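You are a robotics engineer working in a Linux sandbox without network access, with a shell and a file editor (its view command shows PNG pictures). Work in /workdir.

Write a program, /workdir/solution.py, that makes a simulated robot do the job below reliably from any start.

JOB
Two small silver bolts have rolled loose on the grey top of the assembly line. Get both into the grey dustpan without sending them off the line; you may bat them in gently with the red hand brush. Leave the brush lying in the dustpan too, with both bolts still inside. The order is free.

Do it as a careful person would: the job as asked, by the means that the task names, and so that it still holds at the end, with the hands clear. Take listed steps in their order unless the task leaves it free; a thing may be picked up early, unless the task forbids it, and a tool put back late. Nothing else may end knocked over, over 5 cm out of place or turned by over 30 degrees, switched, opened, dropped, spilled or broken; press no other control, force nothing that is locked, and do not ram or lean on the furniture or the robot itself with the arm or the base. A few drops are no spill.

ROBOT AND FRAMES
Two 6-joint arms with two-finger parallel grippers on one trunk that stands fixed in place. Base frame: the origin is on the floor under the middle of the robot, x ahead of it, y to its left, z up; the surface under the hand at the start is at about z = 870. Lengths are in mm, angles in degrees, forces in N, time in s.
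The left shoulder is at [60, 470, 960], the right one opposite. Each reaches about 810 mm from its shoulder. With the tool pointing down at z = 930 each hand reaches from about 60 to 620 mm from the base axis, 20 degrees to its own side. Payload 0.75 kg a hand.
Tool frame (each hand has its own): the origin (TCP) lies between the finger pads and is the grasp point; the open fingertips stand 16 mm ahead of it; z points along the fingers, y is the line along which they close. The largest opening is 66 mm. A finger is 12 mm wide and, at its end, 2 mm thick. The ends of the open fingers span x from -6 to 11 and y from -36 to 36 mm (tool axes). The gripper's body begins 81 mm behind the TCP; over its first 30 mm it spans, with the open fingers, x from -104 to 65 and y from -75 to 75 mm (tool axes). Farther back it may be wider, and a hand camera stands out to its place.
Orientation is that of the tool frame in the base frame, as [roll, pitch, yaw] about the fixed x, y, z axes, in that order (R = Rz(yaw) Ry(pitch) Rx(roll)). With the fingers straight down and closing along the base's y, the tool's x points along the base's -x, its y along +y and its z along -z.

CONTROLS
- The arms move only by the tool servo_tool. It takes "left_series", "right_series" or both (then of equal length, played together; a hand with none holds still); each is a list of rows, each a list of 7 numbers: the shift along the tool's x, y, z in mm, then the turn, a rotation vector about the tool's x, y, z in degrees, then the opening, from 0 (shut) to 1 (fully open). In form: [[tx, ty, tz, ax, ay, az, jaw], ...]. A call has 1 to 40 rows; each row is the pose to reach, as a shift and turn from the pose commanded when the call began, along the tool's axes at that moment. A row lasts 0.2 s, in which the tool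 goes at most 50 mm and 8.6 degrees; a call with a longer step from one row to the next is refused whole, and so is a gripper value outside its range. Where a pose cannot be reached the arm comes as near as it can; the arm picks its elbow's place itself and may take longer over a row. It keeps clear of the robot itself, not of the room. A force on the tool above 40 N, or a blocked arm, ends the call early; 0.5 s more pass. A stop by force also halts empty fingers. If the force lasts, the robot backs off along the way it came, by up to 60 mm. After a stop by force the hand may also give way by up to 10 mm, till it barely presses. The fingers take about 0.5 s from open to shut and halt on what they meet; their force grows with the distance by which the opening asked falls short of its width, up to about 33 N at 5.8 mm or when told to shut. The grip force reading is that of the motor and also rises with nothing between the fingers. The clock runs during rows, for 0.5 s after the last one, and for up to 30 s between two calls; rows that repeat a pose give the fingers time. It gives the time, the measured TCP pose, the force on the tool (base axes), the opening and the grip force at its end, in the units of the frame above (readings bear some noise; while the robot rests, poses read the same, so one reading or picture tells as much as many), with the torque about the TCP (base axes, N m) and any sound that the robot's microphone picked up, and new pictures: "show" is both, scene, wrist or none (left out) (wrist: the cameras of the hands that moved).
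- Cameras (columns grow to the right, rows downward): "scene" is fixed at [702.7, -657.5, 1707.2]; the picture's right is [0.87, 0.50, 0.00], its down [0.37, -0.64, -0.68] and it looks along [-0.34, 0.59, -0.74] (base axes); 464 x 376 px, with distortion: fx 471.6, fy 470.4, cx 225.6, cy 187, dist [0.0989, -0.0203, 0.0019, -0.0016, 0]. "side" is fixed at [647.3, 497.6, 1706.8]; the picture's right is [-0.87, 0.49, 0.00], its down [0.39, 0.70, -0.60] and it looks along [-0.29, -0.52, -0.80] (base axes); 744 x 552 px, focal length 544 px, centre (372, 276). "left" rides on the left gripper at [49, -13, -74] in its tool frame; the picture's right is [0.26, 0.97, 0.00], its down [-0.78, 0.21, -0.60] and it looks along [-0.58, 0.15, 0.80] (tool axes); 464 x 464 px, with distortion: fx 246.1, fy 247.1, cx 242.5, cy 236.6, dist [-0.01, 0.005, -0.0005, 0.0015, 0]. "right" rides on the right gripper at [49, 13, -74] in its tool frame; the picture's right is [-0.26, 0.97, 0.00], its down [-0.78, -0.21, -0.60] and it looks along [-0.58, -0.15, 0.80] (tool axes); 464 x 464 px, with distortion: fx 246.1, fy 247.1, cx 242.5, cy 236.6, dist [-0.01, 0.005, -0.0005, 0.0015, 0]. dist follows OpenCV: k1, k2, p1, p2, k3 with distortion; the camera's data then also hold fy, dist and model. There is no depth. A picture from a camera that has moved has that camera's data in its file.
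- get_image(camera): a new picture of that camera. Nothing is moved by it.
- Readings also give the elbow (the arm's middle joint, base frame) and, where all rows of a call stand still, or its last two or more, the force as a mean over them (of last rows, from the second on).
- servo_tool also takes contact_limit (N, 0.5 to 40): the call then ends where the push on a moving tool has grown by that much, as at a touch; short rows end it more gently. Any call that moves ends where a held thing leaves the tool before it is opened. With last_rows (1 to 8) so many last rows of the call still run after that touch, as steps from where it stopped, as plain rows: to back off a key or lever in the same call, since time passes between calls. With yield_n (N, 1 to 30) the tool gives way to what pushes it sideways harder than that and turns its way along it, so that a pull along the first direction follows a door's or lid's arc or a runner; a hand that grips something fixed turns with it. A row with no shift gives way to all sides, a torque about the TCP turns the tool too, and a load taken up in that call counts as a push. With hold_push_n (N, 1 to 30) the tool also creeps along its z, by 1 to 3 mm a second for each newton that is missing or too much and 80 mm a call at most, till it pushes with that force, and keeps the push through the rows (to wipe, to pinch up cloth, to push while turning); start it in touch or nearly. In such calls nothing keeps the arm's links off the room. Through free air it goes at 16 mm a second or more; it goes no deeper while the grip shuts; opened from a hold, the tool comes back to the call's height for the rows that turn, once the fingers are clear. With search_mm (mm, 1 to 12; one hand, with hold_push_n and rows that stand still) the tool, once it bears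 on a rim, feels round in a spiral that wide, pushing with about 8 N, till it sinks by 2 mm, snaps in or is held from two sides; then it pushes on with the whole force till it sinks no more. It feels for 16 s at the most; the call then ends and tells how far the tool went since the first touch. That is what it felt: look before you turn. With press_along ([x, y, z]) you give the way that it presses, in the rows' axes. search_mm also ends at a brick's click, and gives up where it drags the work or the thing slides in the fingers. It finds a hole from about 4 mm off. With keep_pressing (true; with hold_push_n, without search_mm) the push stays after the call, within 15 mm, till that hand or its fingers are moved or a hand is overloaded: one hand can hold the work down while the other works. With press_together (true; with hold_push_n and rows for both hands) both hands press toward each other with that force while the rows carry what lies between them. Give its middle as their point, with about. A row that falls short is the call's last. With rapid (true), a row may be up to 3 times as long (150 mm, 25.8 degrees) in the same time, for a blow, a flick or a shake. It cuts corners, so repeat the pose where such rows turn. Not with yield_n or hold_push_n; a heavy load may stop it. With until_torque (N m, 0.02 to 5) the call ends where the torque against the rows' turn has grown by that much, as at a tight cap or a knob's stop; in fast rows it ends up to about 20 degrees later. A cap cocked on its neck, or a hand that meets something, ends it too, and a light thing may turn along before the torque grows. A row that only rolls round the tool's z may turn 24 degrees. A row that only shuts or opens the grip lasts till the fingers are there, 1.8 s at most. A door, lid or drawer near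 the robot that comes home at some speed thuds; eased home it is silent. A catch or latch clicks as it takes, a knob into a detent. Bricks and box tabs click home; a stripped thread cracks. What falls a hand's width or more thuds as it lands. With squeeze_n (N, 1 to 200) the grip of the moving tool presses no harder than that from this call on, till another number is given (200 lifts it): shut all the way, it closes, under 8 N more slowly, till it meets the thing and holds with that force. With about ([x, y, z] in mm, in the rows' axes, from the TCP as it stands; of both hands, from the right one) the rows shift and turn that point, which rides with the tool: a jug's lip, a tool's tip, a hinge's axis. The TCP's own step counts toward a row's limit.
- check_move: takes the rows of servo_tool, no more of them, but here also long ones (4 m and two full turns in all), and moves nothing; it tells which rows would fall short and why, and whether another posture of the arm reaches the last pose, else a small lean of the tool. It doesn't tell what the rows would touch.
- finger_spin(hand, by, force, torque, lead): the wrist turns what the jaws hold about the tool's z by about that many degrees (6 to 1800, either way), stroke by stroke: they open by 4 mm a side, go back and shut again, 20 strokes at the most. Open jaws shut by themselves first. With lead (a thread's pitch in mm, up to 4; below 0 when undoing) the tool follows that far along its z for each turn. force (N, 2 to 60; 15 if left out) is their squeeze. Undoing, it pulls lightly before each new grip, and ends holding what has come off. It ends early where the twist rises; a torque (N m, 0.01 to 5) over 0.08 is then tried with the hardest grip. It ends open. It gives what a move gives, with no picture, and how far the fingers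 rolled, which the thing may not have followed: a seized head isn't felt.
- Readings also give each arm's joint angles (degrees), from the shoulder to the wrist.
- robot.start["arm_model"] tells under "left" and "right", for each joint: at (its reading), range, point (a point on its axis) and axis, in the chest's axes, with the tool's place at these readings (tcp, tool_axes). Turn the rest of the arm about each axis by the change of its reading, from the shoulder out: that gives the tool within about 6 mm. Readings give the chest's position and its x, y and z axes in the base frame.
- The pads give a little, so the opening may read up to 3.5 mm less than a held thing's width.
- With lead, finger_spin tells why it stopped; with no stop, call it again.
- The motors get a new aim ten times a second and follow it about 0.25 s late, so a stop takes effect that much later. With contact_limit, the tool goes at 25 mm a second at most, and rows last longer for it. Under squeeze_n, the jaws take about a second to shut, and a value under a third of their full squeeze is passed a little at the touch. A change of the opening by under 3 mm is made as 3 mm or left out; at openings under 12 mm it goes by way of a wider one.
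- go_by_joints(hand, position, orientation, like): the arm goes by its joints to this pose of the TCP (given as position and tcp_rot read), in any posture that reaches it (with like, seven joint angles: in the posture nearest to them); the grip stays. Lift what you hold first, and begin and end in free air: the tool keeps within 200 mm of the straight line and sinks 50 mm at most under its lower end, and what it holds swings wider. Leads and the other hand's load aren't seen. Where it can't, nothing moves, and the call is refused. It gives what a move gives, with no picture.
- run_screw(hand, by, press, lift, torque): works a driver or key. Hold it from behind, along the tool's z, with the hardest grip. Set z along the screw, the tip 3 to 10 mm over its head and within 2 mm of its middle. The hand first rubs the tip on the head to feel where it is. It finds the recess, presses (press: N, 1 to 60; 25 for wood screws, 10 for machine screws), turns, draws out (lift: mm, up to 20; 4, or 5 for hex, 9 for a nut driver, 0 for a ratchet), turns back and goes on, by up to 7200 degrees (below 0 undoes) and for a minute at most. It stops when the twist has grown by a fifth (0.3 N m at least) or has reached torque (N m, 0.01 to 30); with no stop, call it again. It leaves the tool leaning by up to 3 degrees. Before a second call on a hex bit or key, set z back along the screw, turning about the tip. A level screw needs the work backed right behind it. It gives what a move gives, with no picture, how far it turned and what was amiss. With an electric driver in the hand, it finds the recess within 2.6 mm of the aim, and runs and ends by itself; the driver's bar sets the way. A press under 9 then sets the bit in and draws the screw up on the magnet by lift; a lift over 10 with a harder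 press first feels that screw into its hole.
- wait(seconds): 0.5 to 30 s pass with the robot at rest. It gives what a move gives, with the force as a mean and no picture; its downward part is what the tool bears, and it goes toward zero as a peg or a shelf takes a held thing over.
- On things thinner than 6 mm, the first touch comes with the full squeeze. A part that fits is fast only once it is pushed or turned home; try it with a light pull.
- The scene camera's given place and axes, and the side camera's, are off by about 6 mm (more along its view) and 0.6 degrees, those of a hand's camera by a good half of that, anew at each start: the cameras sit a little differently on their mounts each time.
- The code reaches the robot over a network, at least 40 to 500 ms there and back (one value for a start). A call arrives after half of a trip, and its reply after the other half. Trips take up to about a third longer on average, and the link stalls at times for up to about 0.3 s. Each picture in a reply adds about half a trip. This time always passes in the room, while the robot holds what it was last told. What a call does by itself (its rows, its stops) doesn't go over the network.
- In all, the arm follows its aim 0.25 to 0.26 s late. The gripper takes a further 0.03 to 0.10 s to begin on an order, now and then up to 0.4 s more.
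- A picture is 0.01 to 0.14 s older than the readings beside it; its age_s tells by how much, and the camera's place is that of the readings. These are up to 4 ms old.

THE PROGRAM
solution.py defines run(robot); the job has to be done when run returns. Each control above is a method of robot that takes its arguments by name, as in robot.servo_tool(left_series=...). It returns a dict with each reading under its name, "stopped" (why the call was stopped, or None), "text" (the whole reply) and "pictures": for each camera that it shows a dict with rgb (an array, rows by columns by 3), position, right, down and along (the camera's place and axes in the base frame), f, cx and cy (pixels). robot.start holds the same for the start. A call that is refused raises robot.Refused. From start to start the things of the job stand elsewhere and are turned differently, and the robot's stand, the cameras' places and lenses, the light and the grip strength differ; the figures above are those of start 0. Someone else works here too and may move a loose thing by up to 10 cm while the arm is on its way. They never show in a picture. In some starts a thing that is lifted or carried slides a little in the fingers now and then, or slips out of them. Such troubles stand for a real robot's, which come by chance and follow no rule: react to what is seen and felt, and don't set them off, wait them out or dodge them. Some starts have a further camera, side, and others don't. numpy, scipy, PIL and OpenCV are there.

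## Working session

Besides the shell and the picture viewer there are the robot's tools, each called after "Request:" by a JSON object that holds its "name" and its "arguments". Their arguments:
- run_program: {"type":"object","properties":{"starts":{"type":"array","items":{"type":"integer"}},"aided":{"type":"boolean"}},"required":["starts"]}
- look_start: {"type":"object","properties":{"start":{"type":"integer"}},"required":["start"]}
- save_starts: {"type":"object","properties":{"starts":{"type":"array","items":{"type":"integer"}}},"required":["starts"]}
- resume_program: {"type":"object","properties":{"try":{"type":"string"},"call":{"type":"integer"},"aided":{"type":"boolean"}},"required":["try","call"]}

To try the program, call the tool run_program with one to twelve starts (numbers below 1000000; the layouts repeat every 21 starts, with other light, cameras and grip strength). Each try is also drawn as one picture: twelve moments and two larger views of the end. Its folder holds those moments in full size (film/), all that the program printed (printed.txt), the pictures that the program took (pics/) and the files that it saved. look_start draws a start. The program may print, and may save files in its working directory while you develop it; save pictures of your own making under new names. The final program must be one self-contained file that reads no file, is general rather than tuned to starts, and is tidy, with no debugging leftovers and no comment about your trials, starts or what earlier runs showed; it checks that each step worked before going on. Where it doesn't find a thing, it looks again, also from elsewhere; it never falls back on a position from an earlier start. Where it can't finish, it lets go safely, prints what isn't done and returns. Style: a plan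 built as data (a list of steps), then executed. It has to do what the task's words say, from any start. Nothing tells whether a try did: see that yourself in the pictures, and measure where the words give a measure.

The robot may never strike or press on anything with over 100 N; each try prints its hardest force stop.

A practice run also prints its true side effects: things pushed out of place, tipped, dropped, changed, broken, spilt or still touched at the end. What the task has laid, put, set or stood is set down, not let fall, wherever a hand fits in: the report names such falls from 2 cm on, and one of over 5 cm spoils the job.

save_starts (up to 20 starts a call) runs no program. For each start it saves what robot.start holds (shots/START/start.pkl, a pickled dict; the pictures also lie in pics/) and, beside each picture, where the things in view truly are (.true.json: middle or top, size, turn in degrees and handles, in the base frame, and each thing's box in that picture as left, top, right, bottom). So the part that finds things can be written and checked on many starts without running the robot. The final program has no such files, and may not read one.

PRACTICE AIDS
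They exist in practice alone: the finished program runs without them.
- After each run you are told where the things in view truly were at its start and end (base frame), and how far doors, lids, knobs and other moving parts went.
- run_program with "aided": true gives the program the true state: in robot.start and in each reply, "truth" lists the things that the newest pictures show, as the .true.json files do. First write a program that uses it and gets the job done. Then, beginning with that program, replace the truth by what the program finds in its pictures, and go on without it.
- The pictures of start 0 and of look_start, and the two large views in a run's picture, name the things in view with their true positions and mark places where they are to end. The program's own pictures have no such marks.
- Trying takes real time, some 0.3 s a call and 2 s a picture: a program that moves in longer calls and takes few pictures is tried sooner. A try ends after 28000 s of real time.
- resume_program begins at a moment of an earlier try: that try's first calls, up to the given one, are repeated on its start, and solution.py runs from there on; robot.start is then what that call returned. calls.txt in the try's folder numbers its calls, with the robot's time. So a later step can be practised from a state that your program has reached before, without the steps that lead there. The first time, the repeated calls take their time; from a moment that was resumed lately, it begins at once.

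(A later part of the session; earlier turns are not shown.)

Request:
{"name": "run_program", "arguments": {"starts": [258,279,300,249,231,248,244,247,236,239,233,240], "aided": true}}

```text
start 258: the program ran to its end; ended at 651 s after 267 calls; force stops 0; side effects: dustpan was pushed out of place; picture: runs/028_start258/film.png
truly, at the start (base frame, mm): terminal bolt middle [611.0, 215.0, 875.0], turned -136.0 degrees; dustpan middle [602.0, 50.0, 902.0], turned 0.0 degrees; terminal bolt middle [732.0, 239.0, 875.0], turned -147.0 degrees; hand brush middle [727.0, -170.0, 909.0], turned 158.0 degrees
truly, at the end (base frame, mm): terminal bolt middle [670.0, 227.0, 879.0], turned -176.0 degrees; dustpan middle [667.0, 157.0, 902.0], turned 15.0 degrees; terminal bolt middle [659.0, 252.0, 879.0], turned -176.0 degrees; hand brush middle [582.0, -316.0, 888.0], turned 54.0 degrees; wired breaker chassis middle [486.0, -636.0, 915.0], turned -89.0 degrees; wired breaker chassis middle [488.0, -756.0, 915.0], turned -89.0 degrees; wired breaker chassis middle [664.0, -518.0, 915.0], turned -91.0 degrees
Setback in 'lay the brush in the dustpan': no place for the brush is within reach
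Setback in 'lay the brush in the dustpan': no place for the brush is within reach
Setback in 'lay the brush in the dustpan': the brush cannot be brought to the pan
Setback in 'lay the brush in the dustpan': the brush cannot be brought to the pan
Setback in 'lay the brush in the dustpan': the brush cannot be brought to the pan
Setback in 'lay the brush in the dustpan': the brush cannot be brought to the pan
Not done: lay the brush in the dustpan
pics 36 cpu 96

start 279: the program ran to its end; ended at 318 s after 138 calls; force stops 0; side effects: none; picture: runs/028_start279/film.png
truly, at the start (base frame, mm): terminal bolt middle [611.0, 215.0, 875.0], turned -136.0 degrees; dustpan middle [602.0, 50.0, 902.0], turned 0.0 degrees; terminal bolt middle [732.0, 239.0, 875.0], turned -147.0 degrees; hand brush middle [727.0, -170.0, 909.0], turned 158.0 degrees
truly, at the end (base frame, mm): terminal bolt middle [638.0, 96.0, 879.0], turned -90.0 degrees; dustpan middle [602.0, 50.0, 902.0], turned 0.0 degrees; terminal bolt middle [608.0, 129.0, 879.0], turned 176.0 degrees; hand brush middle [703.0, 48.0, 913.0], turned -145.0 degrees; wired breaker chassis middle [486.0, -636.0, 915.0], turned -89.0 degrees; wired breaker chassis middle [488.0, -756.0, 915.0], turned -89.0 degrees; wired breaker chassis middle [664.0, -518.0, 915.0], turned -91.0 degrees
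Both bolts and the brush lie in the dustpan.
pics 23 cpu 43

start 300: the program ran to its end; ended at 484 s after 194 calls; force stops 0; side effects: none; picture: runs/028_start300/film.png
truly, at the start (base frame, mm): terminal bolt middle [611.0, 214.0, 875.0], turned -136.0 degrees; dustpan middle [602.0, 50.0, 902.0], turned 0.0 degrees; terminal bolt middle [732.0, 238.0, 875.0], turned -147.0 degrees; hand brush middle [727.0, -170.0, 909.0], turned 158.0 degrees
truly, at the end (base frame, mm): terminal bolt middle [687.0, 107.0, 879.0], turned 171.0 degrees; dustpan middle [657.0, 43.0, 902.0], turned 1.0 degrees; terminal bolt middle [663.0, 121.0, 879.0], turned 173.0 degrees; hand brush middle [741.0, -113.0, 888.0], turned 177.0 degrees; wired breaker chassis middle [486.0, -637.0, 915.0], turned -89.0 degrees; wired breaker chassis middle [487.0, -756.0, 915.0], turned -89.0 degrees
Setback in 'lay the brush in the dustpan': the fingers missed the brush
Setback in 'lay the brush in the dustpan': the brush cannot be brought to the pan
Setback in 'lay the brush in the dustpan': the brush cannot be brought to the pan
Setback in 'lay the brush in the dustpan': the brush cannot be brought to the pan
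Setback in 'lay the brush in the dustpan': the brush cannot be brought to the pan
Setback in 'lay the brush in the dustpan': the brush cannot be brought to the pan
Setback in 'lay the brush in the dustpan': the brush cannot be brought to the pan
Setback in 'lay the brush in the dustpan': the brush cannot be brought to the pan
Not done: lay the brush in the dustpan
pics 36 cpu 64

start 249: the program ran to its end; ended at 374 s after 148 calls; force stops 8, the hardest at 40 N; side effects: none; picture: runs/028_start249/film.png
truly, at the start (base frame, mm): terminal bolt middle [330.0, 293.0, 875.0], turned -56.0 degrees; dustpan middle [564.0, 65.0, 902.0], turned -84.0 degrees; terminal bolt middle [506.0, 363.0, 875.0], turned 144.0 degrees; hand brush middle [390.0, -166.0, 909.0], turned 5.0 degrees
truly, at the end (base frame, mm): terminal bolt middle [495.0, 43.0, 879.0], turned -93.0 degrees; dustpan middle [564.0, 65.0, 902.0], turned -84.0 degrees; terminal bolt middle [606.0, -12.0, 879.0], turned 138.0 degrees; hand brush middle [576.0, 49.0, 912.0], turned -132.0 degrees; wired breaker chassis middle [336.0, -586.0, 915.0], turned -89.0 degrees; wired breaker chassis middle [514.0, -468.0, 915.0], turned -91.0 degrees; wired breaker chassis middle [518.0, -586.0, 915.0], turned -91.0 degrees; wired breaker chassis middle [338.0, -706.0, 915.0], turned -89.0 degrees; wired breaker chassis middle [515.0, -703.0, 915.0], turned -89.0 degrees
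Both bolts and the brush lie in the dustpan.
pics 23 cpu 33

start 231: the program ran to its end; ended at 313 s after 120 calls; force stops 0; side effects: none; picture: runs/028_start231/film.png
truly, at the start (base frame, mm): terminal bolt middle [554.0, 283.0, 875.0], turned 167.0 degrees; dustpan middle [560.0, -15.0, 902.0], turned 85.0 degrees; terminal bolt middle [525.0, 202.0, 875.0], turned -139.0 degrees; hand brush middle [403.0, -360.0, 909.0], turned 47.0 degrees
truly, at the end (base frame, mm): terminal bolt middle [483.0, 56.0, 879.0], turned 179.0 degrees; dustpan middle [560.0, -15.0, 902.0], turned 85.0 degrees; terminal bolt middle [594.0, -3.0, 879.0], turned 163.0 degrees; hand brush middle [518.0, 5.0, 912.0], turned 36.0 degrees; wired breaker chassis middle [336.0, -687.0, 915.0], turned -89.0 degrees; wired breaker chassis middle [514.0, -568.0, 915.0], turned -91.0 degrees; wired breaker chassis middle [518.0, -686.0, 915.0], turned -92.0 degrees; wired breaker chassis middle [337.0, -806.0, 915.0], turned -89.0 degrees
Both bolts and the brush lie in the dustpan.
pics 24 cpu 32

start 248: the program ran to its end; ended at 287 s after 130 calls; force stops 1, the hardest at 40 N; side effects: none; picture: runs/028_start248/film.png
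truly, at the start (base frame, mm): terminal bolt middle [687.0, 250.0, 875.0], turned -11.0 degrees; dustpan middle [628.0, -18.0, 902.0], turned 161.0 degrees; terminal bolt middle [760.0, 189.0, 875.0], turned -101.0 degrees; hand brush middle [554.0, -306.0, 909.0], turned 165.0 degrees
truly, at the end (base frame, mm): terminal bolt middle [596.0, 48.0, 879.0], turned -39.0 degrees; dustpan middle [628.0, -18.0, 902.0], turned 161.0 degrees; terminal bolt middle [589.0, -75.0, 879.0], turned -124.0 degrees; hand brush middle [616.0, 2.0, 912.0], turned -151.0 degrees; wired breaker chassis middle [436.0, -686.0, 915.0], turned -89.0 degrees; wired breaker chassis middle [614.0, -568.0, 915.0], turned -91.0 degrees
Both bolts and the brush lie in the dustpan.
pics 24 cpu 23

start 244: the program ran to its end; ended at 285 s after 119 calls; force stops 0; side effects: none; picture: runs/028_start244/film.png
truly, at the start (base frame, mm): terminal bolt middle [446.0, 205.0, 875.0], turned -53.0 degrees; dustpan middle [523.0, -10.0, 902.0], turned -27.0 degrees; terminal bolt middle [731.0, 302.0, 875.0], turned -88.0 degrees; hand brush middle [542.0, -260.0, 909.0], turned 1.0 degrees
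truly, at the end (base frame, mm): terminal bolt middle [573.0, 44.0, 879.0], turned -23.0 degrees; dustpan middle [521.0, -11.0, 902.0], turned -26.0 degrees; terminal bolt middle [552.0, 11.0, 879.0], turned -128.0 degrees; hand brush middle [511.0, -71.0, 912.0], turned 21.0 degrees; wired breaker chassis middle [386.0, -637.0, 915.0], turned -89.0 degrees; wired breaker chassis middle [564.0, -518.0, 915.0], turned -91.0 degrees; wired breaker chassis middle [387.0, -756.0, 915.0], turned -89.0 degrees; wired breaker chassis middle [568.0, -636.0, 915.0], turned -92.0 degrees
Both bolts and the brush lie in the dustpan.
pics 23 cpu 35

start 247: the program ran to its end; ended at 356 s after 137 calls; force stops 0; side effects: none; picture: runs/028_start247/film.png
truly, at the start (base frame, mm): terminal bolt middle [498.0, 244.0, 875.0], turned 54.0 degrees; dustpan middle [564.0, -15.0, 902.0], turned -1.0 degrees; terminal bolt middle [642.0, 317.0, 875.0], turned 74.0 degrees; hand brush middle [563.0, -304.0, 909.0], turned 155.0 degrees
truly, at the end (base frame, mm): terminal bolt middle [599.0, 45.0, 879.0], turned -14.0 degrees; dustpan middle [564.0, -15.0, 902.0], turned -1.0 degrees; terminal bolt middle [575.0, 58.0, 879.0], turned 4.0 degrees; hand brush middle [639.0, 20.0, 913.0], turned -120.0 degrees; wired breaker chassis middle [386.0, -686.0, 915.0], turned -89.0 degrees; wired breaker chassis middle [564.0, -568.0, 915.0], turned -91.0 degrees; wired breaker chassis middle [568.0, -686.0, 915.0], turned -91.0 degrees; wired breaker chassis middle [388.0, -806.0, 915.0], turned -89.0 degrees
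Both bolts and the brush lie in the dustpan.
pics 26 cpu 42

start 236: the program ran to its end; ended at 294 s after 117 calls; force stops 0; side effects: none; picture: runs/028_start236/film.png
truly, at the start (base frame, mm): terminal bolt middle [453.0, 274.0, 875.0], turned 2.0 degrees; dustpan middle [452.0, 100.0, 902.0], turned 0.0 degrees; terminal bolt middle [528.0, 273.0, 875.0], turned -103.0 degrees; hand brush middle [456.0, -169.0, 909.0], turned 128.0 degrees; wired breaker chassis middle [336.0, -586.0, 915.0], turned -89.0 degrees; wired breaker chassis middle [514.0, -468.0, 915.0], turned -91.0 degrees; wired breaker chassis middle [338.0, -706.0, 915.0], turned -89.0 degrees; wired breaker chassis middle [518.0, -586.0, 915.0], turned -91.0 degrees; wired breaker chassis middle [515.0, -703.0, 915.0], turned -89.0 degrees
truly, at the end (base frame, mm): terminal bolt middle [473.0, 164.0, 879.0], turned -37.0 degrees; dustpan middle [453.0, 101.0, 902.0], turned 0.0 degrees; terminal bolt middle [477.0, 111.0, 879.0], turned -38.0 degrees; hand brush middle [476.0, 31.0, 912.0], turned 47.0 degrees; wired breaker chassis middle [336.0, -586.0, 915.0], turned -89.0 degrees; wired breaker chassis middle [514.0, -468.0, 915.0], turned -91.0 degrees; wired breaker chassis middle [338.0, -706.0, 915.0], turned -89.0 degrees; wired breaker chassis middle [518.0, -586.0, 915.0], turned -91.0 degrees; wired breaker chassis middle [515.0, -703.0, 915.0], turned -89.0 degrees
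Both bolts and the brush lie in the dustpan.
pics 24 cpu 44

start 239: the program ran to its end; ended at 336 s after 128 calls; force stops 0; side effects: none; picture: runs/028_start239/film.png
truly, at the start (base frame, mm): terminal bolt middle [540.0, 199.0, 875.0], turned -31.0 degrees; dustpan middle [552.0, 50.0, 902.0], turned 0.0 degrees; terminal bolt middle [614.0, 203.0, 875.0], turned -56.0 degrees; hand brush middle [646.0, -208.0, 909.0], turned 22.0 degrees
truly, at the end (base frame, mm): terminal bolt middle [584.0, 77.0, 879.0], turned -44.0 degrees; dustpan middle [552.0, 50.0, 902.0], turned 0.0 degrees; terminal bolt middle [582.0, 113.0, 879.0], turned -8.0 degrees; hand brush middle [570.0, -18.0, 912.0], turned 50.0 degrees; wired breaker chassis middle [436.0, -636.0, 915.0], turned -89.0 degrees; wired breaker chassis middle [614.0, -518.0, 915.0], turned -91.0 degrees; wired breaker chassis middle [438.0, -756.0, 915.0], turned -89.0 degrees; wired breaker chassis middle [618.0, -636.0, 915.0], turned -91.0 degrees
Both bolts and the brush lie in the dustpan.
pics 24 cpu 43

start 233: the program ran to its end; ended at 318 s after 126 calls; force stops 0; side effects: none; picture: runs/028_start233/film.png
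truly, at the start (base frame, mm): terminal bolt middle [628.0, 144.0, 875.0], turned -4.0 degrees; dustpan middle [524.0, -30.0, 902.0], turned 5.0 degrees; terminal bolt middle [690.0, 320.0, 875.0], turned 86.0 degrees; hand brush middle [638.0, -286.0, 909.0], turned 155.0 degrees
truly, at the end (base frame, mm): terminal bolt middle [554.0, 39.0, 879.0], turned -53.0 degrees; dustpan middle [524.0, -30.0, 902.0], turned 5.0 degrees; terminal bolt middle [526.0, 47.0, 879.0], turned 96.0 degrees; hand brush middle [590.0, -2.0, 913.0], turned -116.0 degrees; wired breaker chassis middle [436.0, -686.0, 915.0], turned -89.0 degrees; wired breaker chassis middle [614.0, -568.0, 915.0], turned -91.0 degrees
Both bolts and the brush lie in the dustpan.
pics 23 cpu 41

start 240: the program ran to its end; ended at 308 s after 129 calls; force stops 0; side effects: none; picture: runs/028_start240/film.png
truly, at the start (base frame, mm): terminal bolt middle [571.0, 308.0, 875.0], turned 143.0 degrees; dustpan middle [609.0, 52.0, 902.0], turned 164.0 degrees; terminal bolt middle [662.0, 298.0, 875.0], turned -18.0 degrees; hand brush middle [518.0, -289.0, 909.0], turned 16.0 degrees
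truly, at the end (base frame, mm): terminal bolt middle [604.0, 45.0, 879.0], turned 163.0 degrees; dustpan middle [609.0, 52.0, 902.0], turned 164.0 degrees; terminal bolt middle [571.0, 0.0, 879.0], turned -43.0 degrees; hand brush middle [529.0, 45.0, 913.0], turned 43.0 degrees; wired breaker chassis middle [436.0, -687.0, 915.0], turned -89.0 degrees; wired breaker chassis middle [614.0, -568.0, 915.0], turned -91.0 degrees; wired breaker chassis middle [437.0, -806.0, 915.0], turned -89.0 degrees
Both bolts and the brush lie in the dustpan.
pics 24 cpu 28
```

```bash
cd /workdir; sed -n '/^\[9[0-9] /,$p' runs/028_start258/dev.txt | grep -v -E "find_pan|move l" | cut -c1-185 | awk '/plan_carry/{f=1} f' | head -105
```

```text
[106 262] plan_carry cost inf 
[106 262] plan_carry cost 159 [ 685. -172.   57.] lean 47 roll 0 open 66 q [ 34.  55.  39. -35.  54.  61.] u 49 place (555,-280,-0 y105) in pan (-143,-286,-0 y106)
[106 262] plan_carry cost 200 [ 583. -385.   69.] lean 52 roll 0 open 54 q [  -6.   51.   45.   51.  102. -105.] u -109 place (714,-69,3 y71) in pan (12,-72,3 y72)
[107 274] move r to [ 633. -165.  127.] err [ 0.4 -0.4 -1. ] rot 0.4 w 65.9 el 51.9 F 28
[108 274] look #22 right take_brush lean 47
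[112 283] move r to [ 674. -172.  107.] err [-0.3  1.2  0.9] rot 0.3 w 65.9 el 37.2 F 1
[113 285] move r to [ 678. -169.   85.] err [-0.7 -0.4 -2.3] rot 0.3 w 65.9 el 38.5 F 2
[115 290] move r to [ 683. -166.   57.] err [ 0.7 -0.7  0. ] rot 0.2 w 65.9 el 37.8 F 22
[116 291] grip r 0 -> 35.5 z 57.0 F 19
[117 293] move r to [ 679. -171.   82.] err [ 0.8  1.3 -7.7] rot 0.7 w 35.5 el 36.5 F 34
[118 296] move r to [ 675. -173.  103.] err [ 0.2  1.2 -2.3] rot 0.3 w 35.5 el 35.8 F 7
[120 304] move r to [ 535. -241.  102.] err [-1.4  1.   1.3] rot 0.4 w 35.5 el 37.2 F 5
[121 306] move r to [ 537. -238.   87.] err [0.1 0.7 0.9] rot 0.2 w 35.5 el 37.1 F 6
[122 308] move r to [ 540. -237.   73.] err [-0.3  1.2 -0.7] rot 0.4 w 35.5 el 37.8 F 14
[123 310] move r to [ 542. -235.   57.] err [-1.   0.7  7.2] rot 0.9 w 35.5 el 38.8 F 7 T
[124 311] move r to [ 542. -235.   53.] err [-0.5  0.8  8.5] rot 1.4 w 35.5 el 39.5 F 31 T
[125 313] move r to [ 542. -235.   49.] err [-0.4  1.5 13. ] rot 1.8 w 35.5 el 39.8 F 30 T
[126 314] ease z 62.0 F [-11.2, -12.0, -4.2]
[127 315] grip r 42 -> 42.5 z 62.5 F 12
[128 316] grip r 66 -> 65.5 z 62.3 F 12
[129 318] move r to [ 536. -237.   92.] err [1.9 1.9 2.2] rot 0.6 w 65.5 el 38.5 F 9 T
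[130 320] move r to [ 533. -239.  118.] err [ 1.   0.9 -1.3] rot 0.2 w 65.5 el 37.8 F 9
[130 320] let_go [ 542. -235.   57.] lean 47 roll 0 open 66 q [ 41.  55.  38. -41. 105. 115.]
[132 330] move r to [ 479. -309.  263.] err [ 0.7 -0.5 -1.2] rot 0.4 w 65.5 el 51.8 F 11
[133 330] TRUTH hand brush [ 552. -270.  909.] 107
[133 330] look #23 right sight_brush lean 6
[133 330] study shown  known 3+0 edges 399 888 brush (552,-288,0 y105)
[133 330] plan_carry cost 267 [ 573. -369.   67.] lean 41 roll -30 open 54 q [  -1.   25.   88.   48.   57. -134.] u -83 place (714,-69,3 y71) in pan (12,-72,3 y72)
[133 330] plan_carry cost 36 [ 542. -253.   56.] lean 0 roll 0 open 66 q [ 25.  38.  57.   2.  84. -77.] u 37 place (549,-310,-0 y60) in pan (-148,-316,-0 y61)
[133 330] plan_carry cost 201 [ 495. -404.   69.] lean 52 roll 0 open 54 q [ -11.   12.  113.   67.   55. -108.] u -109 place (714,-69,3 y71) in pan (12,-72,3 y72)
[134 346] move r to [ 528. -259.  126.] err [-0.  -0.4 -0.3] rot 0.3 w 65.5 el 52.4 F 9
[135 346] look #24 right take_brush lean 0
[136 348] move r to [ 536. -255.  106.] err [ 0.8 -0.2  0.7] rot 0.4 w 65.5 el 51.7 F 18
[137 349] move r to [ 542. -252.   84.] err [-0.3  0.1  0.2] rot 0.1 w 65.5 el 53.0 F 5
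[138 351] move r to [ 542. -252.   56.] err [0.1 0.3 1. ] rot 0.3 w 65.5 el 57.5 F 7
[139 352] grip r 0 -> 35.5 z 56.5 F 7
[140 354] move r to [ 543. -252.   81.] err [ 0.5  0.2 -0.9] rot 0.2 w 35.5 el 53.7 F 11
[141 356] move r to [ 539. -254.  102.] err [ 0.8  0.4 -0.6] rot 0.1 w 35.5 el 52.1 F 12
[143 362] move r to [ 554. -284.  101.] err [ 0.4 -1.3 -0.9] rot 0.4 w 35.5 el 50.4 F 4
[144 364] move r to [ 559. -282.   86.] err [ 0.1 -0.9  0.1] rot 0.2 w 35.5 el 50.6 F 7
[145 366] move r to [ 563. -280.   72.] err [-1.2 -1.2  0.6] rot 0.2 w 35.5 el 51.2 F 13
[146 368] move r to [ 568. -278.   56.] err [-1.9 -0.8 -0. ] rot 0.3 w 35.5 el 51.5 F 12 T
[147 370] move r to [ 568. -278.   52.] err [ 1.9 -1.   3.8] rot 0.5 w 35.5 el 50.8 F 7 T
[148 371] ease z 56.3 F [19.4, 5.8, 8.6]
[149 372] grip r 42 -> 42.5 z 56.3 F 13
[150 373] grip r 66 -> 65.5 z 56.3 F 4
[151 375] move r to [ 560. -283.   86.] err [ 1.1  0.1 -0.9] rot 0.2 w 65.5 el 50.1 F 8 T
[152 377] move r to [ 550. -287.  116.] err [ 0.4 -0.2  2.4] rot 0.1 w 65.5 el 49.2 F 15
[152 377] let_go [ 568. -278.   56.] lean 0 roll -0 open 66 q [ 21.  42.  51.   2.  87. -35.]
[155 384] move r to [ 471. -336.  263.] err [-0.  -0.1 -1.7] rot 0.4 w 65.5 el 58.0 F 11
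[156 384] TRUTH hand brush [ 551. -295.  909.] 61
[156 384] look #25 right sight_brush lean 6
[156 384] study shown  known 3+0 edges 396 888 brush (552,-307,0 y60)
[156 384] plan_carry cost 201 [ 496. -400.   69.] lean 52 roll 0 open 54 q [ -10.   12.  113.   68.   54. -107.] u -109 place (714,-69,3 y71) in pan (12,-72,3 y72)
[156 384] plan_carry cost 28 [ 570. -275.   56.] lean 0 roll 0 open 66 q [ 22.  43.  49.   2.  88. -34.] u 37 place (546,-310,-0 y60) in pan (-151,-316,-0 y61)
[156 384] plan_carry cost 201 [ 492. -404.   69.] lean 52 roll 0 open 54 q [ -11.   12.  114.   68.   55. -108.] u -109 place (714,-69,3 y71) in pan (12,-72,3 y72)
[157 401] move r to [ 468. -448.  126.] err [-0.1 -1.  -0.4] rot 0.5 w 65.5 el 111.8 F 15
[158 401] look #26 right take_brush lean 52
[159 403] move r to [ 493. -404.  119.] err [-0.8 -0.6 -3.1] rot 0.4 w 53.4 el 110.0 F 14
[160 404] move r to [ 493. -404.   97.] err [-0.2  0.3 -0.1] rot 0.6 w 53.4 el 111.6 F 8
[161 406] move r to [ 493. -404.   69.] err [ 0.5 -0.6  0.2] rot 0.5 w 53.4 el 113.6 F 6
[162 407] grip r 0 -> 21.4 z 68.0 F 7
[163 410] move r to [ 494. -404.  166.] err [-0.5 -2.4 -3.2] rot 1.0 w 21.4 el 104.3 F 12
[164 412] move r to [ 493. -406.  214.] err [-0.9 -1.5 -2.7] rot 0.7 w 21.4 el 97.5 F 11
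[167 424] move r to [ 655. -178.  180.] err [ 0.9 -2.3  8.8] rot 1.1 w 21.4 el 39.0 F 23
[168 426] move r to [ 663. -176.  155.] err [-0.9 -2.2  8. ] rot 0.9 w 21.4 el 40.6 F 6
[169 426] TRUTH terminal bolt [664. 227. 879.] -178
[169 426] TRUTH dustpan [658. 157. 902.] 13
[169 426] TRUTH terminal bolt [654. 252. 879.] -178
[169 426] TRUTH hand brush [689. -73. 962.] 72
[169 426] look #27 left watch_pan lean 31
[169 426] check_hold [ 0.  -0.  -0.  -0.  34.2  0. ] match 0.78 droop 0 truth tilt [25]
[170 432] move r to [ 635. -184.  238.] err [ 0.8  2.7 -7.1] rot 1.2 w 21.4 el 39.0 F 19
[173 443] move r to [ 494. -404.  265.] err [ 0.3 -0.9  0.9] rot 0.7 w 21.4 el 88.6 F 18
[174 445] move r to [ 494. -404.  210.] err [ 1.2 -0.6  1.7] rot 0.4 w 21.4 el 97.9 F 9
[175 449] move r to [ 494. -404.   84.] err [ 1.8 -1.   0.9] rot 0.4 w 21.4 el 112.4 F 5
[176 450] move r to [ 494. -404.   68.] err [ 1.5 -0.4  2.2] rot 0.4 w 21.4 el 113.4 F 7 T
[177 452] move r to [ 494. -404.   64.] err [2.2 0.4 4.3] rot 0.5 w 21.4 el 113.5 F 10 T
[178 453] ease z 68.3 F [2.8, -3.7, 3.1]
[179 454] grip r 28 -> 28.5 z 68.6 F 3
[180 455] grip r 54 -> 53.4 z 68.6 F 3
[181 457] move r to [ 496. -403.   99.] err [-0.3 -1.  -0.8] rot 0.5 w 53.4 el 111.6 F 9 T
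[182 459] move r to [ 496. -404.  116.] err [-0.5  0.6 -1. ] rot 0.1 w 53.4 el 110.1 F 9
[182 459] let_go [ 494. -404.   68.] lean 52 roll -0 open 54 q [ -10.   12.  114.   68.   55. -108.]
[182 459] __init__ SETBACK no place for the brush is within reach
[185 462] move r to [ 495. -403.  126.] err [-0.1 -0.2 -1.3] rot 0.1 w 53.4 el 109.2 F 9 T
[190 476] move r to [ 475. -349.  268.] err [-1.3  1.  -3. ] rot 0.9 w 65.5 el 50.8 F 4
[191 476] look #28 right sight_brush lean 1
[191 476] study shown  known 3+0 edges 393 888 brush (556,-306,0 y60)
[191 476] plan_carry cost 376 [ 501. -400.   68.] lean 58 roll -30 open 54 q [  -6.    7.  126.   94.   37. -152.] u -109 place (703,68,3 y72) in pan (-12,-72,3 y60)
[191 476] plan_carry cost 32 [ 574. -274.   56.] lean 8 roll 0 open 66 q [ 19.  38.  58.   8.  77. -38.] u 37 place (573,-310,0 y15) in pan (-216,-416,0 y3)
[191 476] plan_carry cost 370 [ 468. -337.   68.] lean 58 roll -30 open 54 q [ 33.   2. 132. -97.  32.  92.] u -109 place (703,68,3 y72) in pan (-12,-72,3 y60)
[195 499] move r to [ 455. -437.  142.] err [ 0.1 -0.4 -0.6] rot 0.3 w 65.5 el 127.5 F 13
[196 499] look #29 right take_brush lean 58
[197 501] move r to [ 469. -389.  118.] err [ 0.3  0.6 -1.8] rot 0.2 w 53.4 el 128.7 F 6
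[198 503] move r to [ 480. -395.   96.] err [-0.  -0.  -2.5] rot 0.5 w 53.4 el 128.3 F 12
[199 504] move r to [ 494. -403.   68.] err [-0.  -0.9 -1.7] rot 0.3 w 53.4 el 127.2 F 12
[200 506] grip r 0 -> 29.2 z 67.1 F 13
[201 508] move r to [ 495. -404.  156.] err [-0.3 -1.3 -1.8] rot 0.6 w 21.4 el 119.1 F 10
[202 510] move r to [ 495. -406.  178.] err [ 0.  -0.6 -2.7] rot 0.4 w 21.4 el 116.5 F 11
[205 525] move r to [658. -42. 149.] err [-1.6  0.7 14.1] rot 1.5 w 21.4 el 37.9 F 6
[206 525] TRUTH dustpan [667. 157. 902.] 15
[206 525] TRUTH hand brush [720.  36. 959.] 50
[206 525] look #30 left watch_pan lean 32
[206 525] check_hold [ -2.   -0.  -48.5  -0.   40.5  -0. ] match 0.44 droop 0 truth tilt [48]
```

```bash
cd /workdir && grep -E "TRUTH (dustpan|hand)|plan_carry|SETBACK|grip r|take_brush" runs/028_start300/dev.txt | cut -c1-185 | head -24; sed -n '/take_brush/,/SETBACK/p' runs/028_start300/dev.txt | cut -c1-150 | head -20
```

```text
[0 0] TRUTH dustpan [602.  50. 902.] 0
[0 0] TRUTH hand brush [ 727. -170.  909.] 158
[21 57] TRUTH dustpan [658.  42. 902.] 1
[21 57] plan_carry cost 216 [ 647. -154.   57.] lean 47 roll 0 open 66 q [ 39.  51.  45. -41.  60.  74.] u 94 place (701,44,3 y-134) in pan (48,12,3 y-132)
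[21 57] plan_carry cost inf 
[105 282] plan_carry cost 355 [ 633. -148.   58.] lean 50 roll 0 open 66 q [ 42.  53.  43. -46.  67.  83.] u 109 place (763,11,3 y-144) in pan (60,-12,3 y-144)
[105 282] plan_carry cost 172 [ 689. -172.   57.] lean 44 roll 0 open 66 q [ 34.  57.  32. -30.  59.  56.] u 49 place (567,-280,0 y105) in pan (-136,-303,0 y105)
[105 282] plan_carry cost 142 [ 595. -385.   68.] lean 30 roll 0 open 54 q [  -1.   48.   42.   32.   97. -100.] u -108 place (679,-25,3 y48) in pan (-24,-48,3 y48)
[107 295] look #23 right take_brush lean 44
[121 328] grip r 0 -> 0.0 z 38.7 F 20
[121 328] __init__ SETBACK the fingers missed the brush
[124 332] grip r 16 -> 16.0 z 44.7 F 7
[135 356] TRUTH hand brush [ 741. -113.  888.] 177
[137 360] plan_carry cost inf 
[137 360] __init__ SETBACK the brush cannot be brought to the pan
[145 373] plan_carry cost inf 
[145 373] __init__ SETBACK the brush cannot be brought to the pan
[152 385] plan_carry cost inf 
[152 385] __init__ SETBACK the brush cannot be brought to the pan
[162 410] plan_carry cost inf 
[162 410] __init__ SETBACK the brush cannot be brought to the pan
[170 428] plan_carry cost inf 
[170 428] __init__ SETBACK the brush cannot be brought to the pan
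[176 441] plan_carry cost inf 
[107 295] look #23 right take_brush lean 44
[113 312] move r to [ 685. -174.  107.] err [ -5.6  -1.8 -23.8] rot 3.4 w 65.9 el 25.7 F 17
[114 314] move r to [ 689. -171.   85.] err [ -4.3  -2.5 -10.2] rot 1.7 w 65.9 el 27.7 F 17
[116 318] move r to [ 689. -171.   85.] err [ -3.1  -2.1 -13.9] rot 2.1 w 65.9 el 25.8 F 16
[117 320] move r to [ 689. -171.   85.] err [ -4.4  -2.9 -32.1] rot 3.7 w 65.9 el 26.9 F 25
[119 324] move r to [ 694. -168.   57.] err [-4.4 -1.1 -8.8] rot 1.7 w 65.9 el 25.9 F 29
[120 326] move r to [ 694. -168.   57.] err [-4.6 -1.  -8.9] rot 1.9 w 65.9 el 26.3 F 19
[121 328] grip r 0 -> 0.0 z 38.7 F 20
[121 328] __init__ SETBACK the fingers missed the brush
```

```bash
cd /workdir; ls; wc -l src/*.py; cat build.sh; cat src/h_plans.py
```

```text
build.sh
dev.txt
e1.py
e2.py
e3.py
e4.py
e5.py
e50.py
e51.py
e52.py
e53.py
e54.py
e55.py
e6.py
e60.py
e61.py
e62.py
e63.py
e64.py
e7.py
ed.py
ends.py
fit0.py
fit1.py
lib.py
mont.py
o0.txt
o1.txt
o2.txt
obs0.pkl
obs1.pkl
pics
ref0.pkl
ref1.pkl
runs
shots
show.py
sol_dev010.py
sol_dev016.py
solution.py
src
src_016
src_019
src_021
src_022
start0
summ.py
t1.py
t10.py
t11.py
t12.py
t13.py
t14.py
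t15.py
t16.py
t17.py
t18.py
t19.py
t2.py
t20.py
t21.py
t22.py
t23.py
t24.py
t25.py
t26.py
t27.py
t28.py
t29.py
t3.py
t30.py
t31.py
t4.py
t40.py
t41.py
t42.py
t43.py
t44.py
t5.py
t50.py
t51.py
t52.py
t53.py
t54.py
t6.py
t60.py
t61.py
t62.py
t63.py
t64.py
t65.py
t66.py
t67.py
t7.py
t8.py
t9.py
unused.py
util.py
v
views0.pkl
   106 src/a_geom.py
    80 src/b_shapes.py
   123 src/c_view.py
   144 src/d_pan.py
   121 src/e_things.py
   294 src/f_arm.py
   137 src/g_scene.py
   215 src/h_plans.py
   483 src/i_job.py
    24 src/x1.py
    27 src/x2.py
    23 src/x3.py
     6 src/x4.py
    21 src/x5.py
     7 src/x6.py
    24 src/x7.py
    48 src/xbase.py
    98 src/z_dev.py
  1981 total
#!/bin/bash
cd /workdir; cat src/[a-n]_*.py > solution.py
[ "$1" = dev ] && cat src/z_dev.py >> solution.py
python3 -c "exec(open('solution.py').read())" && wc -l solution.py


# ---------------------------------------------------------------- planning

BOLT_GRIP = np.array([3.2, 0.0, 12.0])      # where a bolt's middle lies between the pads
BRUSH_BALANCE = 35.0                        # where the brush balances along its length
BRUSH_HOLDS = (-110, -85, -60, -38, 20, 35, 50, 65, 80, 95, 110)
LEANS = (-30, -20, -10, 0, 8, 16, 24, 30, 35, 40, 44, 47, 50, 52)
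BRUSH_DOTS = dots(BRUSH_PARTS)

# How to take the brush, where on the line to set it down for a better hold if at all, and its place in the pan.
BrushPlan = namedtuple("BrushPlan", "grasp stage place")


@functools.lru_cache(maxsize=None)
def hand_dots(sign, opening):
    """Points on a hand, those of the fingers first, and how many these are."""
    fingers = dots(finger_parts(opening), 5.0)
    return np.vstack([fingers, dots(body_parts(sign), 10.0)]), len(fingers)


def hand_crowding(room, arm, grasp):
    points, fingers = hand_dots(arm.sign, round(grasp.opening / 2) * 2)
    return room.crowding(carry(grasp.pose, points), fingers)


def cheapest(options, surcharge):
    """Of (cost, item) pairs, the one whose cost is least with its surcharge; (inf, None) if none will do."""
    best = np.inf, None
    for cost, item in sorted(options, key=lambda option: option[0]):
        if cost >= best[0]:
            break
        total = cost + surcharge(item)
        if total < best[0]:
            best = total, item
    return best


def within_reach(arm, options):
    if not options:
        return []
    poses = np.array([grasp.pose for _, grasp in options])
    reached, joints = arm.reaches(poses), arm.joints_for(poses)
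    strain = (0.1 * abs(joints[:, 3]) + 0.06 * abs(joints[:, 5]) + 0.05 * abs(joints[:, 5] - arm.joints[5])
              + np.interp(joints[:, 2], (29, 38, 47), (27, 5, 0)) + np.maximum(joints[:, 4] - 105, 0))
    for pose in arm.shunned:
        differences = invert(pose) @ poses
        similar = np.trace(differences[:, :3, :3], axis1=1, axis2=2) > 1 + 2 * np.cos(np.radians(15))
        strain += 15 * (similar & (np.linalg.norm(differences[:, :3, 3], axis=1) < 150))
    return [(cost + extra, grasp) for (cost, grasp), extra, fine in zip(options, strain, reached) if fine]


def standing(hand, x, y, height, points):
    """The hand with its bolt grip over (x, y) and the lowest of the points at that height."""
    grip = carry(hand, BOLT_GRIP)
    return shift(x - grip[0], y - grip[1], TOP + height - carry(hand, points)[:, 2].min()) @ hand


def plan_bolt_grasp(scene, arm, bolt):
    """Across the shank if that can be done, else end to end or askew."""
    floor = PAN_FLOOR if abs(carry(invert(scene.pan), bolt[:3, 3]) - (23, 0, 0)).max() < 110 else 0.0
    options = []
    for angle, lean, roll, spare in itertools.product(np.arange(0, 360, 7.5), LEANS, (-7, 0, 7), (24, 14)):
        skew = abs(wrap(angle, 180))
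        opening = 32 * np.sin(np.radians(skew)) + 13 * np.cos(np.radians(skew)) + spare
        hand = hand_turn(yaw_of(bolt) + angle, lean, roll)
        pose = standing(hand, *bolt[:2, 3], floor, finger_parts(opening)[roll > 0])
        cost = np.interp(skew, (0, 15, 30, 60, 78, 90), (0, 3, 18, 75, 45, 35))
        options.append((cost + 0.3 * abs(lean) + 2 * abs(roll) + 1.5 * (24 - spare), Grasp(pose, opening)))
    room = Room(scene, without_bolt=bolt)
    return cheapest(within_reach(arm, options), lambda grasp: hand_crowding(room, arm, grasp))


def plan_bolt_release(scene, arm, brush_place):
    """Deep in the pan, away from the other bolt and from where the brush is to go."""
    room = Room(scene)
    keep_off = [(bolt[:3, 3], 42) for bolt in scene.stowed_bolts()]
    if brush_place is not None:
        keep_off += [(point, 52) for point in carry(brush_place, [(x, 0, 0) for x in range(0, 131, 10)])]
    lowest = np.vstack([FINGERTIP, carry(arm.load.held, BOLT_PARTS[0])])
    level = np.degrees(np.arctan2(-arm.load.grasp.pose[2, 0], -arm.load.grasp.pose[2, 2]))
    options = []
    for x, y in itertools.product(range(-60, 51, 10), range(-90, 91, 10)):
        spot = carry(scene.pan, (x, y, 0))
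        lack = max([0] + [distance - np.linalg.norm((spot - other)[:2]) for other, distance in keep_off])
        spot_cost = 2 * lack + 0.1 * abs(x + 50) + 0.8 * max(x - 15, 0)
        for heading, lean in itertools.product(range(-90, 91, 15), LEANS[3:]):
            pose = standing(hand_turn(arm.bearing(spot) + heading, lean), *spot[:2], PAN_FLOOR + 2, lowest)
            options += [(spot_cost + 0.1 * lean + 0.35 * abs(lean - level) + price,
                         Grasp(shift(z=drop) @ pose, min(arm.width + 16, OPEN)))
                        for drop, price in ((0, 0), (8, 20), (15, 60), (32, 200))]
    return cheapest(within_reach(arm, options), lambda grasp: hand_crowding(room, arm, grasp))


def brush_grasps(brush):
    """Across the head of an upright brush, or across the handle of any. A rolled hand would tip an upright one."""
    options, upright = [], rest_of(brush) is BRUSH_RESTS[0]
    twists = [(skew, 0) for skew in (0, -7, 7, -14, 14, -21, 21)] + [(0, roll) for roll in (-30, -20, -10, 10, 20, 30)]
    for x, flip, lean, (skew, roll) in itertools.product(BRUSH_HOLDS, (0, 180), LEANS, twists):
        if x > 0 and (roll or not upright):
            continue
        point = carry(brush, (x, 0, 56 if x > 0 else 61.7 - x / 21))
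        hand = hand_turn(yaw_of(brush) + flip + skew, lean, roll)
        pose = shift(*(point - carry(hand, (2, 0, 0)))) @ hand
        pose[2, 3] += max(TOP + PAN_FLOOR + 2 - carry(pose, np.vstack(finger_parts(OPEN)))[:, 2].min(), 0)
        if np.linalg.norm(pose[:3, 3] - point) < 9:
            cost = np.interp(x, (-110, BRUSH_BALANCE, 65, 80, 95, 110), (87, 0, 20, 45, 80, 130))
            cost += 0.25 * abs(lean) + (3 if upright else 0.8) * abs(roll) + 2 * abs(skew)
            options.append((cost, Grasp(pose, OPEN if x > 0 else 54.0)))
    return options


def gripped(hand, brush):
    """The brush's pose in the hand, once the shutting fingers have turned it square to themselves."""
    skew = wrap(yaw_of(hand @ turn("z", 90)) - yaw_of(brush) + 90, 180)
    return invert(hand) @ shift(*hand[:3, 3]) @ turn("z", skew) @ shift(*-hand[:3, 3]) @ brush


def likely_droop(hand, brush):
    """The turn about the fingers' closing line by which the brush may come to hang from this hold."""
    lever = np.cross(carry(brush, (BRUSH_BALANCE, 0, BRUSH_AXIS)) - hand[:3, 3], (0, 0, -1)) @ hand[:3, 1]
    return np.sign(lever) * np.interp(abs(lever), (25, 70), (0, 18))


def brush_places(scene, room, rest):
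    """Costs and poses of the brush in the pan: its head on the floor, its middle near the pan's.

    The handle of a brush that is not upright may lie on a wall.
    """
    head, handle = dots(BRISTLES + BRUSH_HEAD), dots(BRUSH_HANDLE)
    foot, places = np.vstack(BRISTLES + BRUSH_HEAD), []
    slants = [(slant, shift(140) @ turn("y", slant) @ shift(-140) @ rest)
              for slant in ((0,) if rest is BRUSH_RESTS[0] else (0, 6, 11, 15, 19))]
    for yaw, x, y in itertools.product(range(0, 360, 12), range(-48, 61, 12), range(-72, 73, 12)):
        spot = scene.pan @ shift(x, y, PAN_FLOOR) @ turn("z", yaw)
        if not scene.in_pan(carry(spot @ rest, foot)).all():
            continue
        end = np.array([x - 23, y]) - 142 * turn("z", yaw)[:2, 0]
        cost = 0.3 * np.hypot(x, y) + 0.6 * max(x - 30, 0) + 0.2 * max((abs(end) - (107, PAN_SIDE)).max(), 0)
        for slant, lying in slants:
            if room.clears(carry(spot @ lying, handle), 2, len(handle)):
                points = carry(spot @ lying, head)
                cost += slant + room.crowding(points, len(head)) + 10 * (not room.clears(points, 20, len(head)))
                cost += sum(1.5 * max(30 - np.linalg.norm((points - bolt[:3, 3])[:, :2], axis=1).min(), 0)
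                            for bolt in scene.bolts)
                places += [(cost, spot @ lying)] if cost < np.inf else []
                break
    return places


def brush_stages(scene, room, arm, hold, rest):
    """Costs and poses of the brush on the bare line at which it is easy to take with this hold."""
    xs, ys = np.arange(scene.near + 90, scene.far - 90, 30), -arm.sign * np.arange(100, 420, 30)
    options = [(0.04 * apart(spot, scene.brush) + 0.08 * abs(wrap(yaw_of(spot) - yaw_of(scene.brush))),
                hold._replace(pose=spot @ shift(z=-TOP) @ hold.pose))
               for spot in itertools.starmap(on_top, itertools.product(xs, ys, range(0, 360, 15)))]
    stages = []
    for cost, grasp in within_reach(arm, options):
        stage = grasp.pose @ invert(hold.pose) @ shift(z=TOP) @ rest
        points = carry(stage, BRUSH_DOTS)
        if (cost < 45 and scene.seen_bare(points).mean() > 0.6 and scene.on_line(points - (20, 0, 0)).all()
                and room.clears(points, 25, len(points)) and hand_crowding(room, arm, grasp) == 0):
            stages.append((cost, stage))
    return stages


def rest_of(brush):
    """The way of lying on a level floor that is nearest to the brush's present one."""
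    return max(BRUSH_RESTS, key=lambda rest: rest[2, :3] @ brush[2, :3])


def plan_brush_release(room, arm, places, held, opening):
    """The best pose of a hand that holds the brush like this, to leave it at one of the places."""
    options = [(cost + 15 * (1 + pose[2, 2]), Grasp(pose, opening))
               for cost, pose in ((cost, place @ invert(held)) for cost, place in places)]
    return cheapest(within_reach(arm, options), lambda grasp: hand_crowding(room, arm, grasp))


def plan_carry(scene, arm, places):
    """The cheapest grasp of the brush from which it can be laid at one of the places: cost, grasp and place."""
    room, beside = Room(scene, brush=False), Room(scene)

    def release_for(grasp):
        return plan_brush_release(room, arm, places, gripped(grasp.pose, scene.brush), grasp.opening)

    def surcharge(grasp):
        points, fingers = hand_dots(arm.sign, OPEN)
        crowding = hand_crowding(room, arm, grasp) + beside.crowding(carry(grasp.pose, points[fingers:]), 0) / 2
        turned = grasp.pose @ gripped(grasp.pose, scene.brush)
        if not alike(turned, scene.brush, 10):
            crowding += room.crowding(carry(turned, BRUSH_DOTS), len(BRUSH_DOTS))
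        return crowding if crowding == np.inf else crowding + release_for(grasp)[0]

    cost, grasp = cheapest(within_reach(arm, brush_grasps(scene.brush)), surcharge)
    return cost, grasp, grasp and release_for(grasp)[1].pose @ gripped(grasp.pose, scene.brush)


def plan_brush(scene, arm):
    """Straight into the pan, unless a much better hold can be had by setting the brush down elsewhere first."""
    room, rest = Room(scene, brush=False), rest_of(scene.brush)
    places, lying = brush_places(scene, room, rest), shift(z=TOP) @ rest

    def release_cost(hold):
        return plan_brush_release(room, arm, places, gripped(hold.pose, lying), hold.opening)[0]

    cost, grasp, place = plan_carry(scene, arm, places)
    hold = cost > 125 and cheapest(brush_grasps(lying), release_cost)[1]
    if hold:
        later = copy.copy(scene)
        _, first, later.brush = plan_carry(scene, arm, brush_stages(scene, room, arm, hold, rest))
        if first:
            later_cost, _, later_place = plan_carry(later, arm, places)
            if later_cost + 35 < cost:
                return BrushPlan(first, later.brush, later_place)
    return BrushPlan(grasp, None, place)
```

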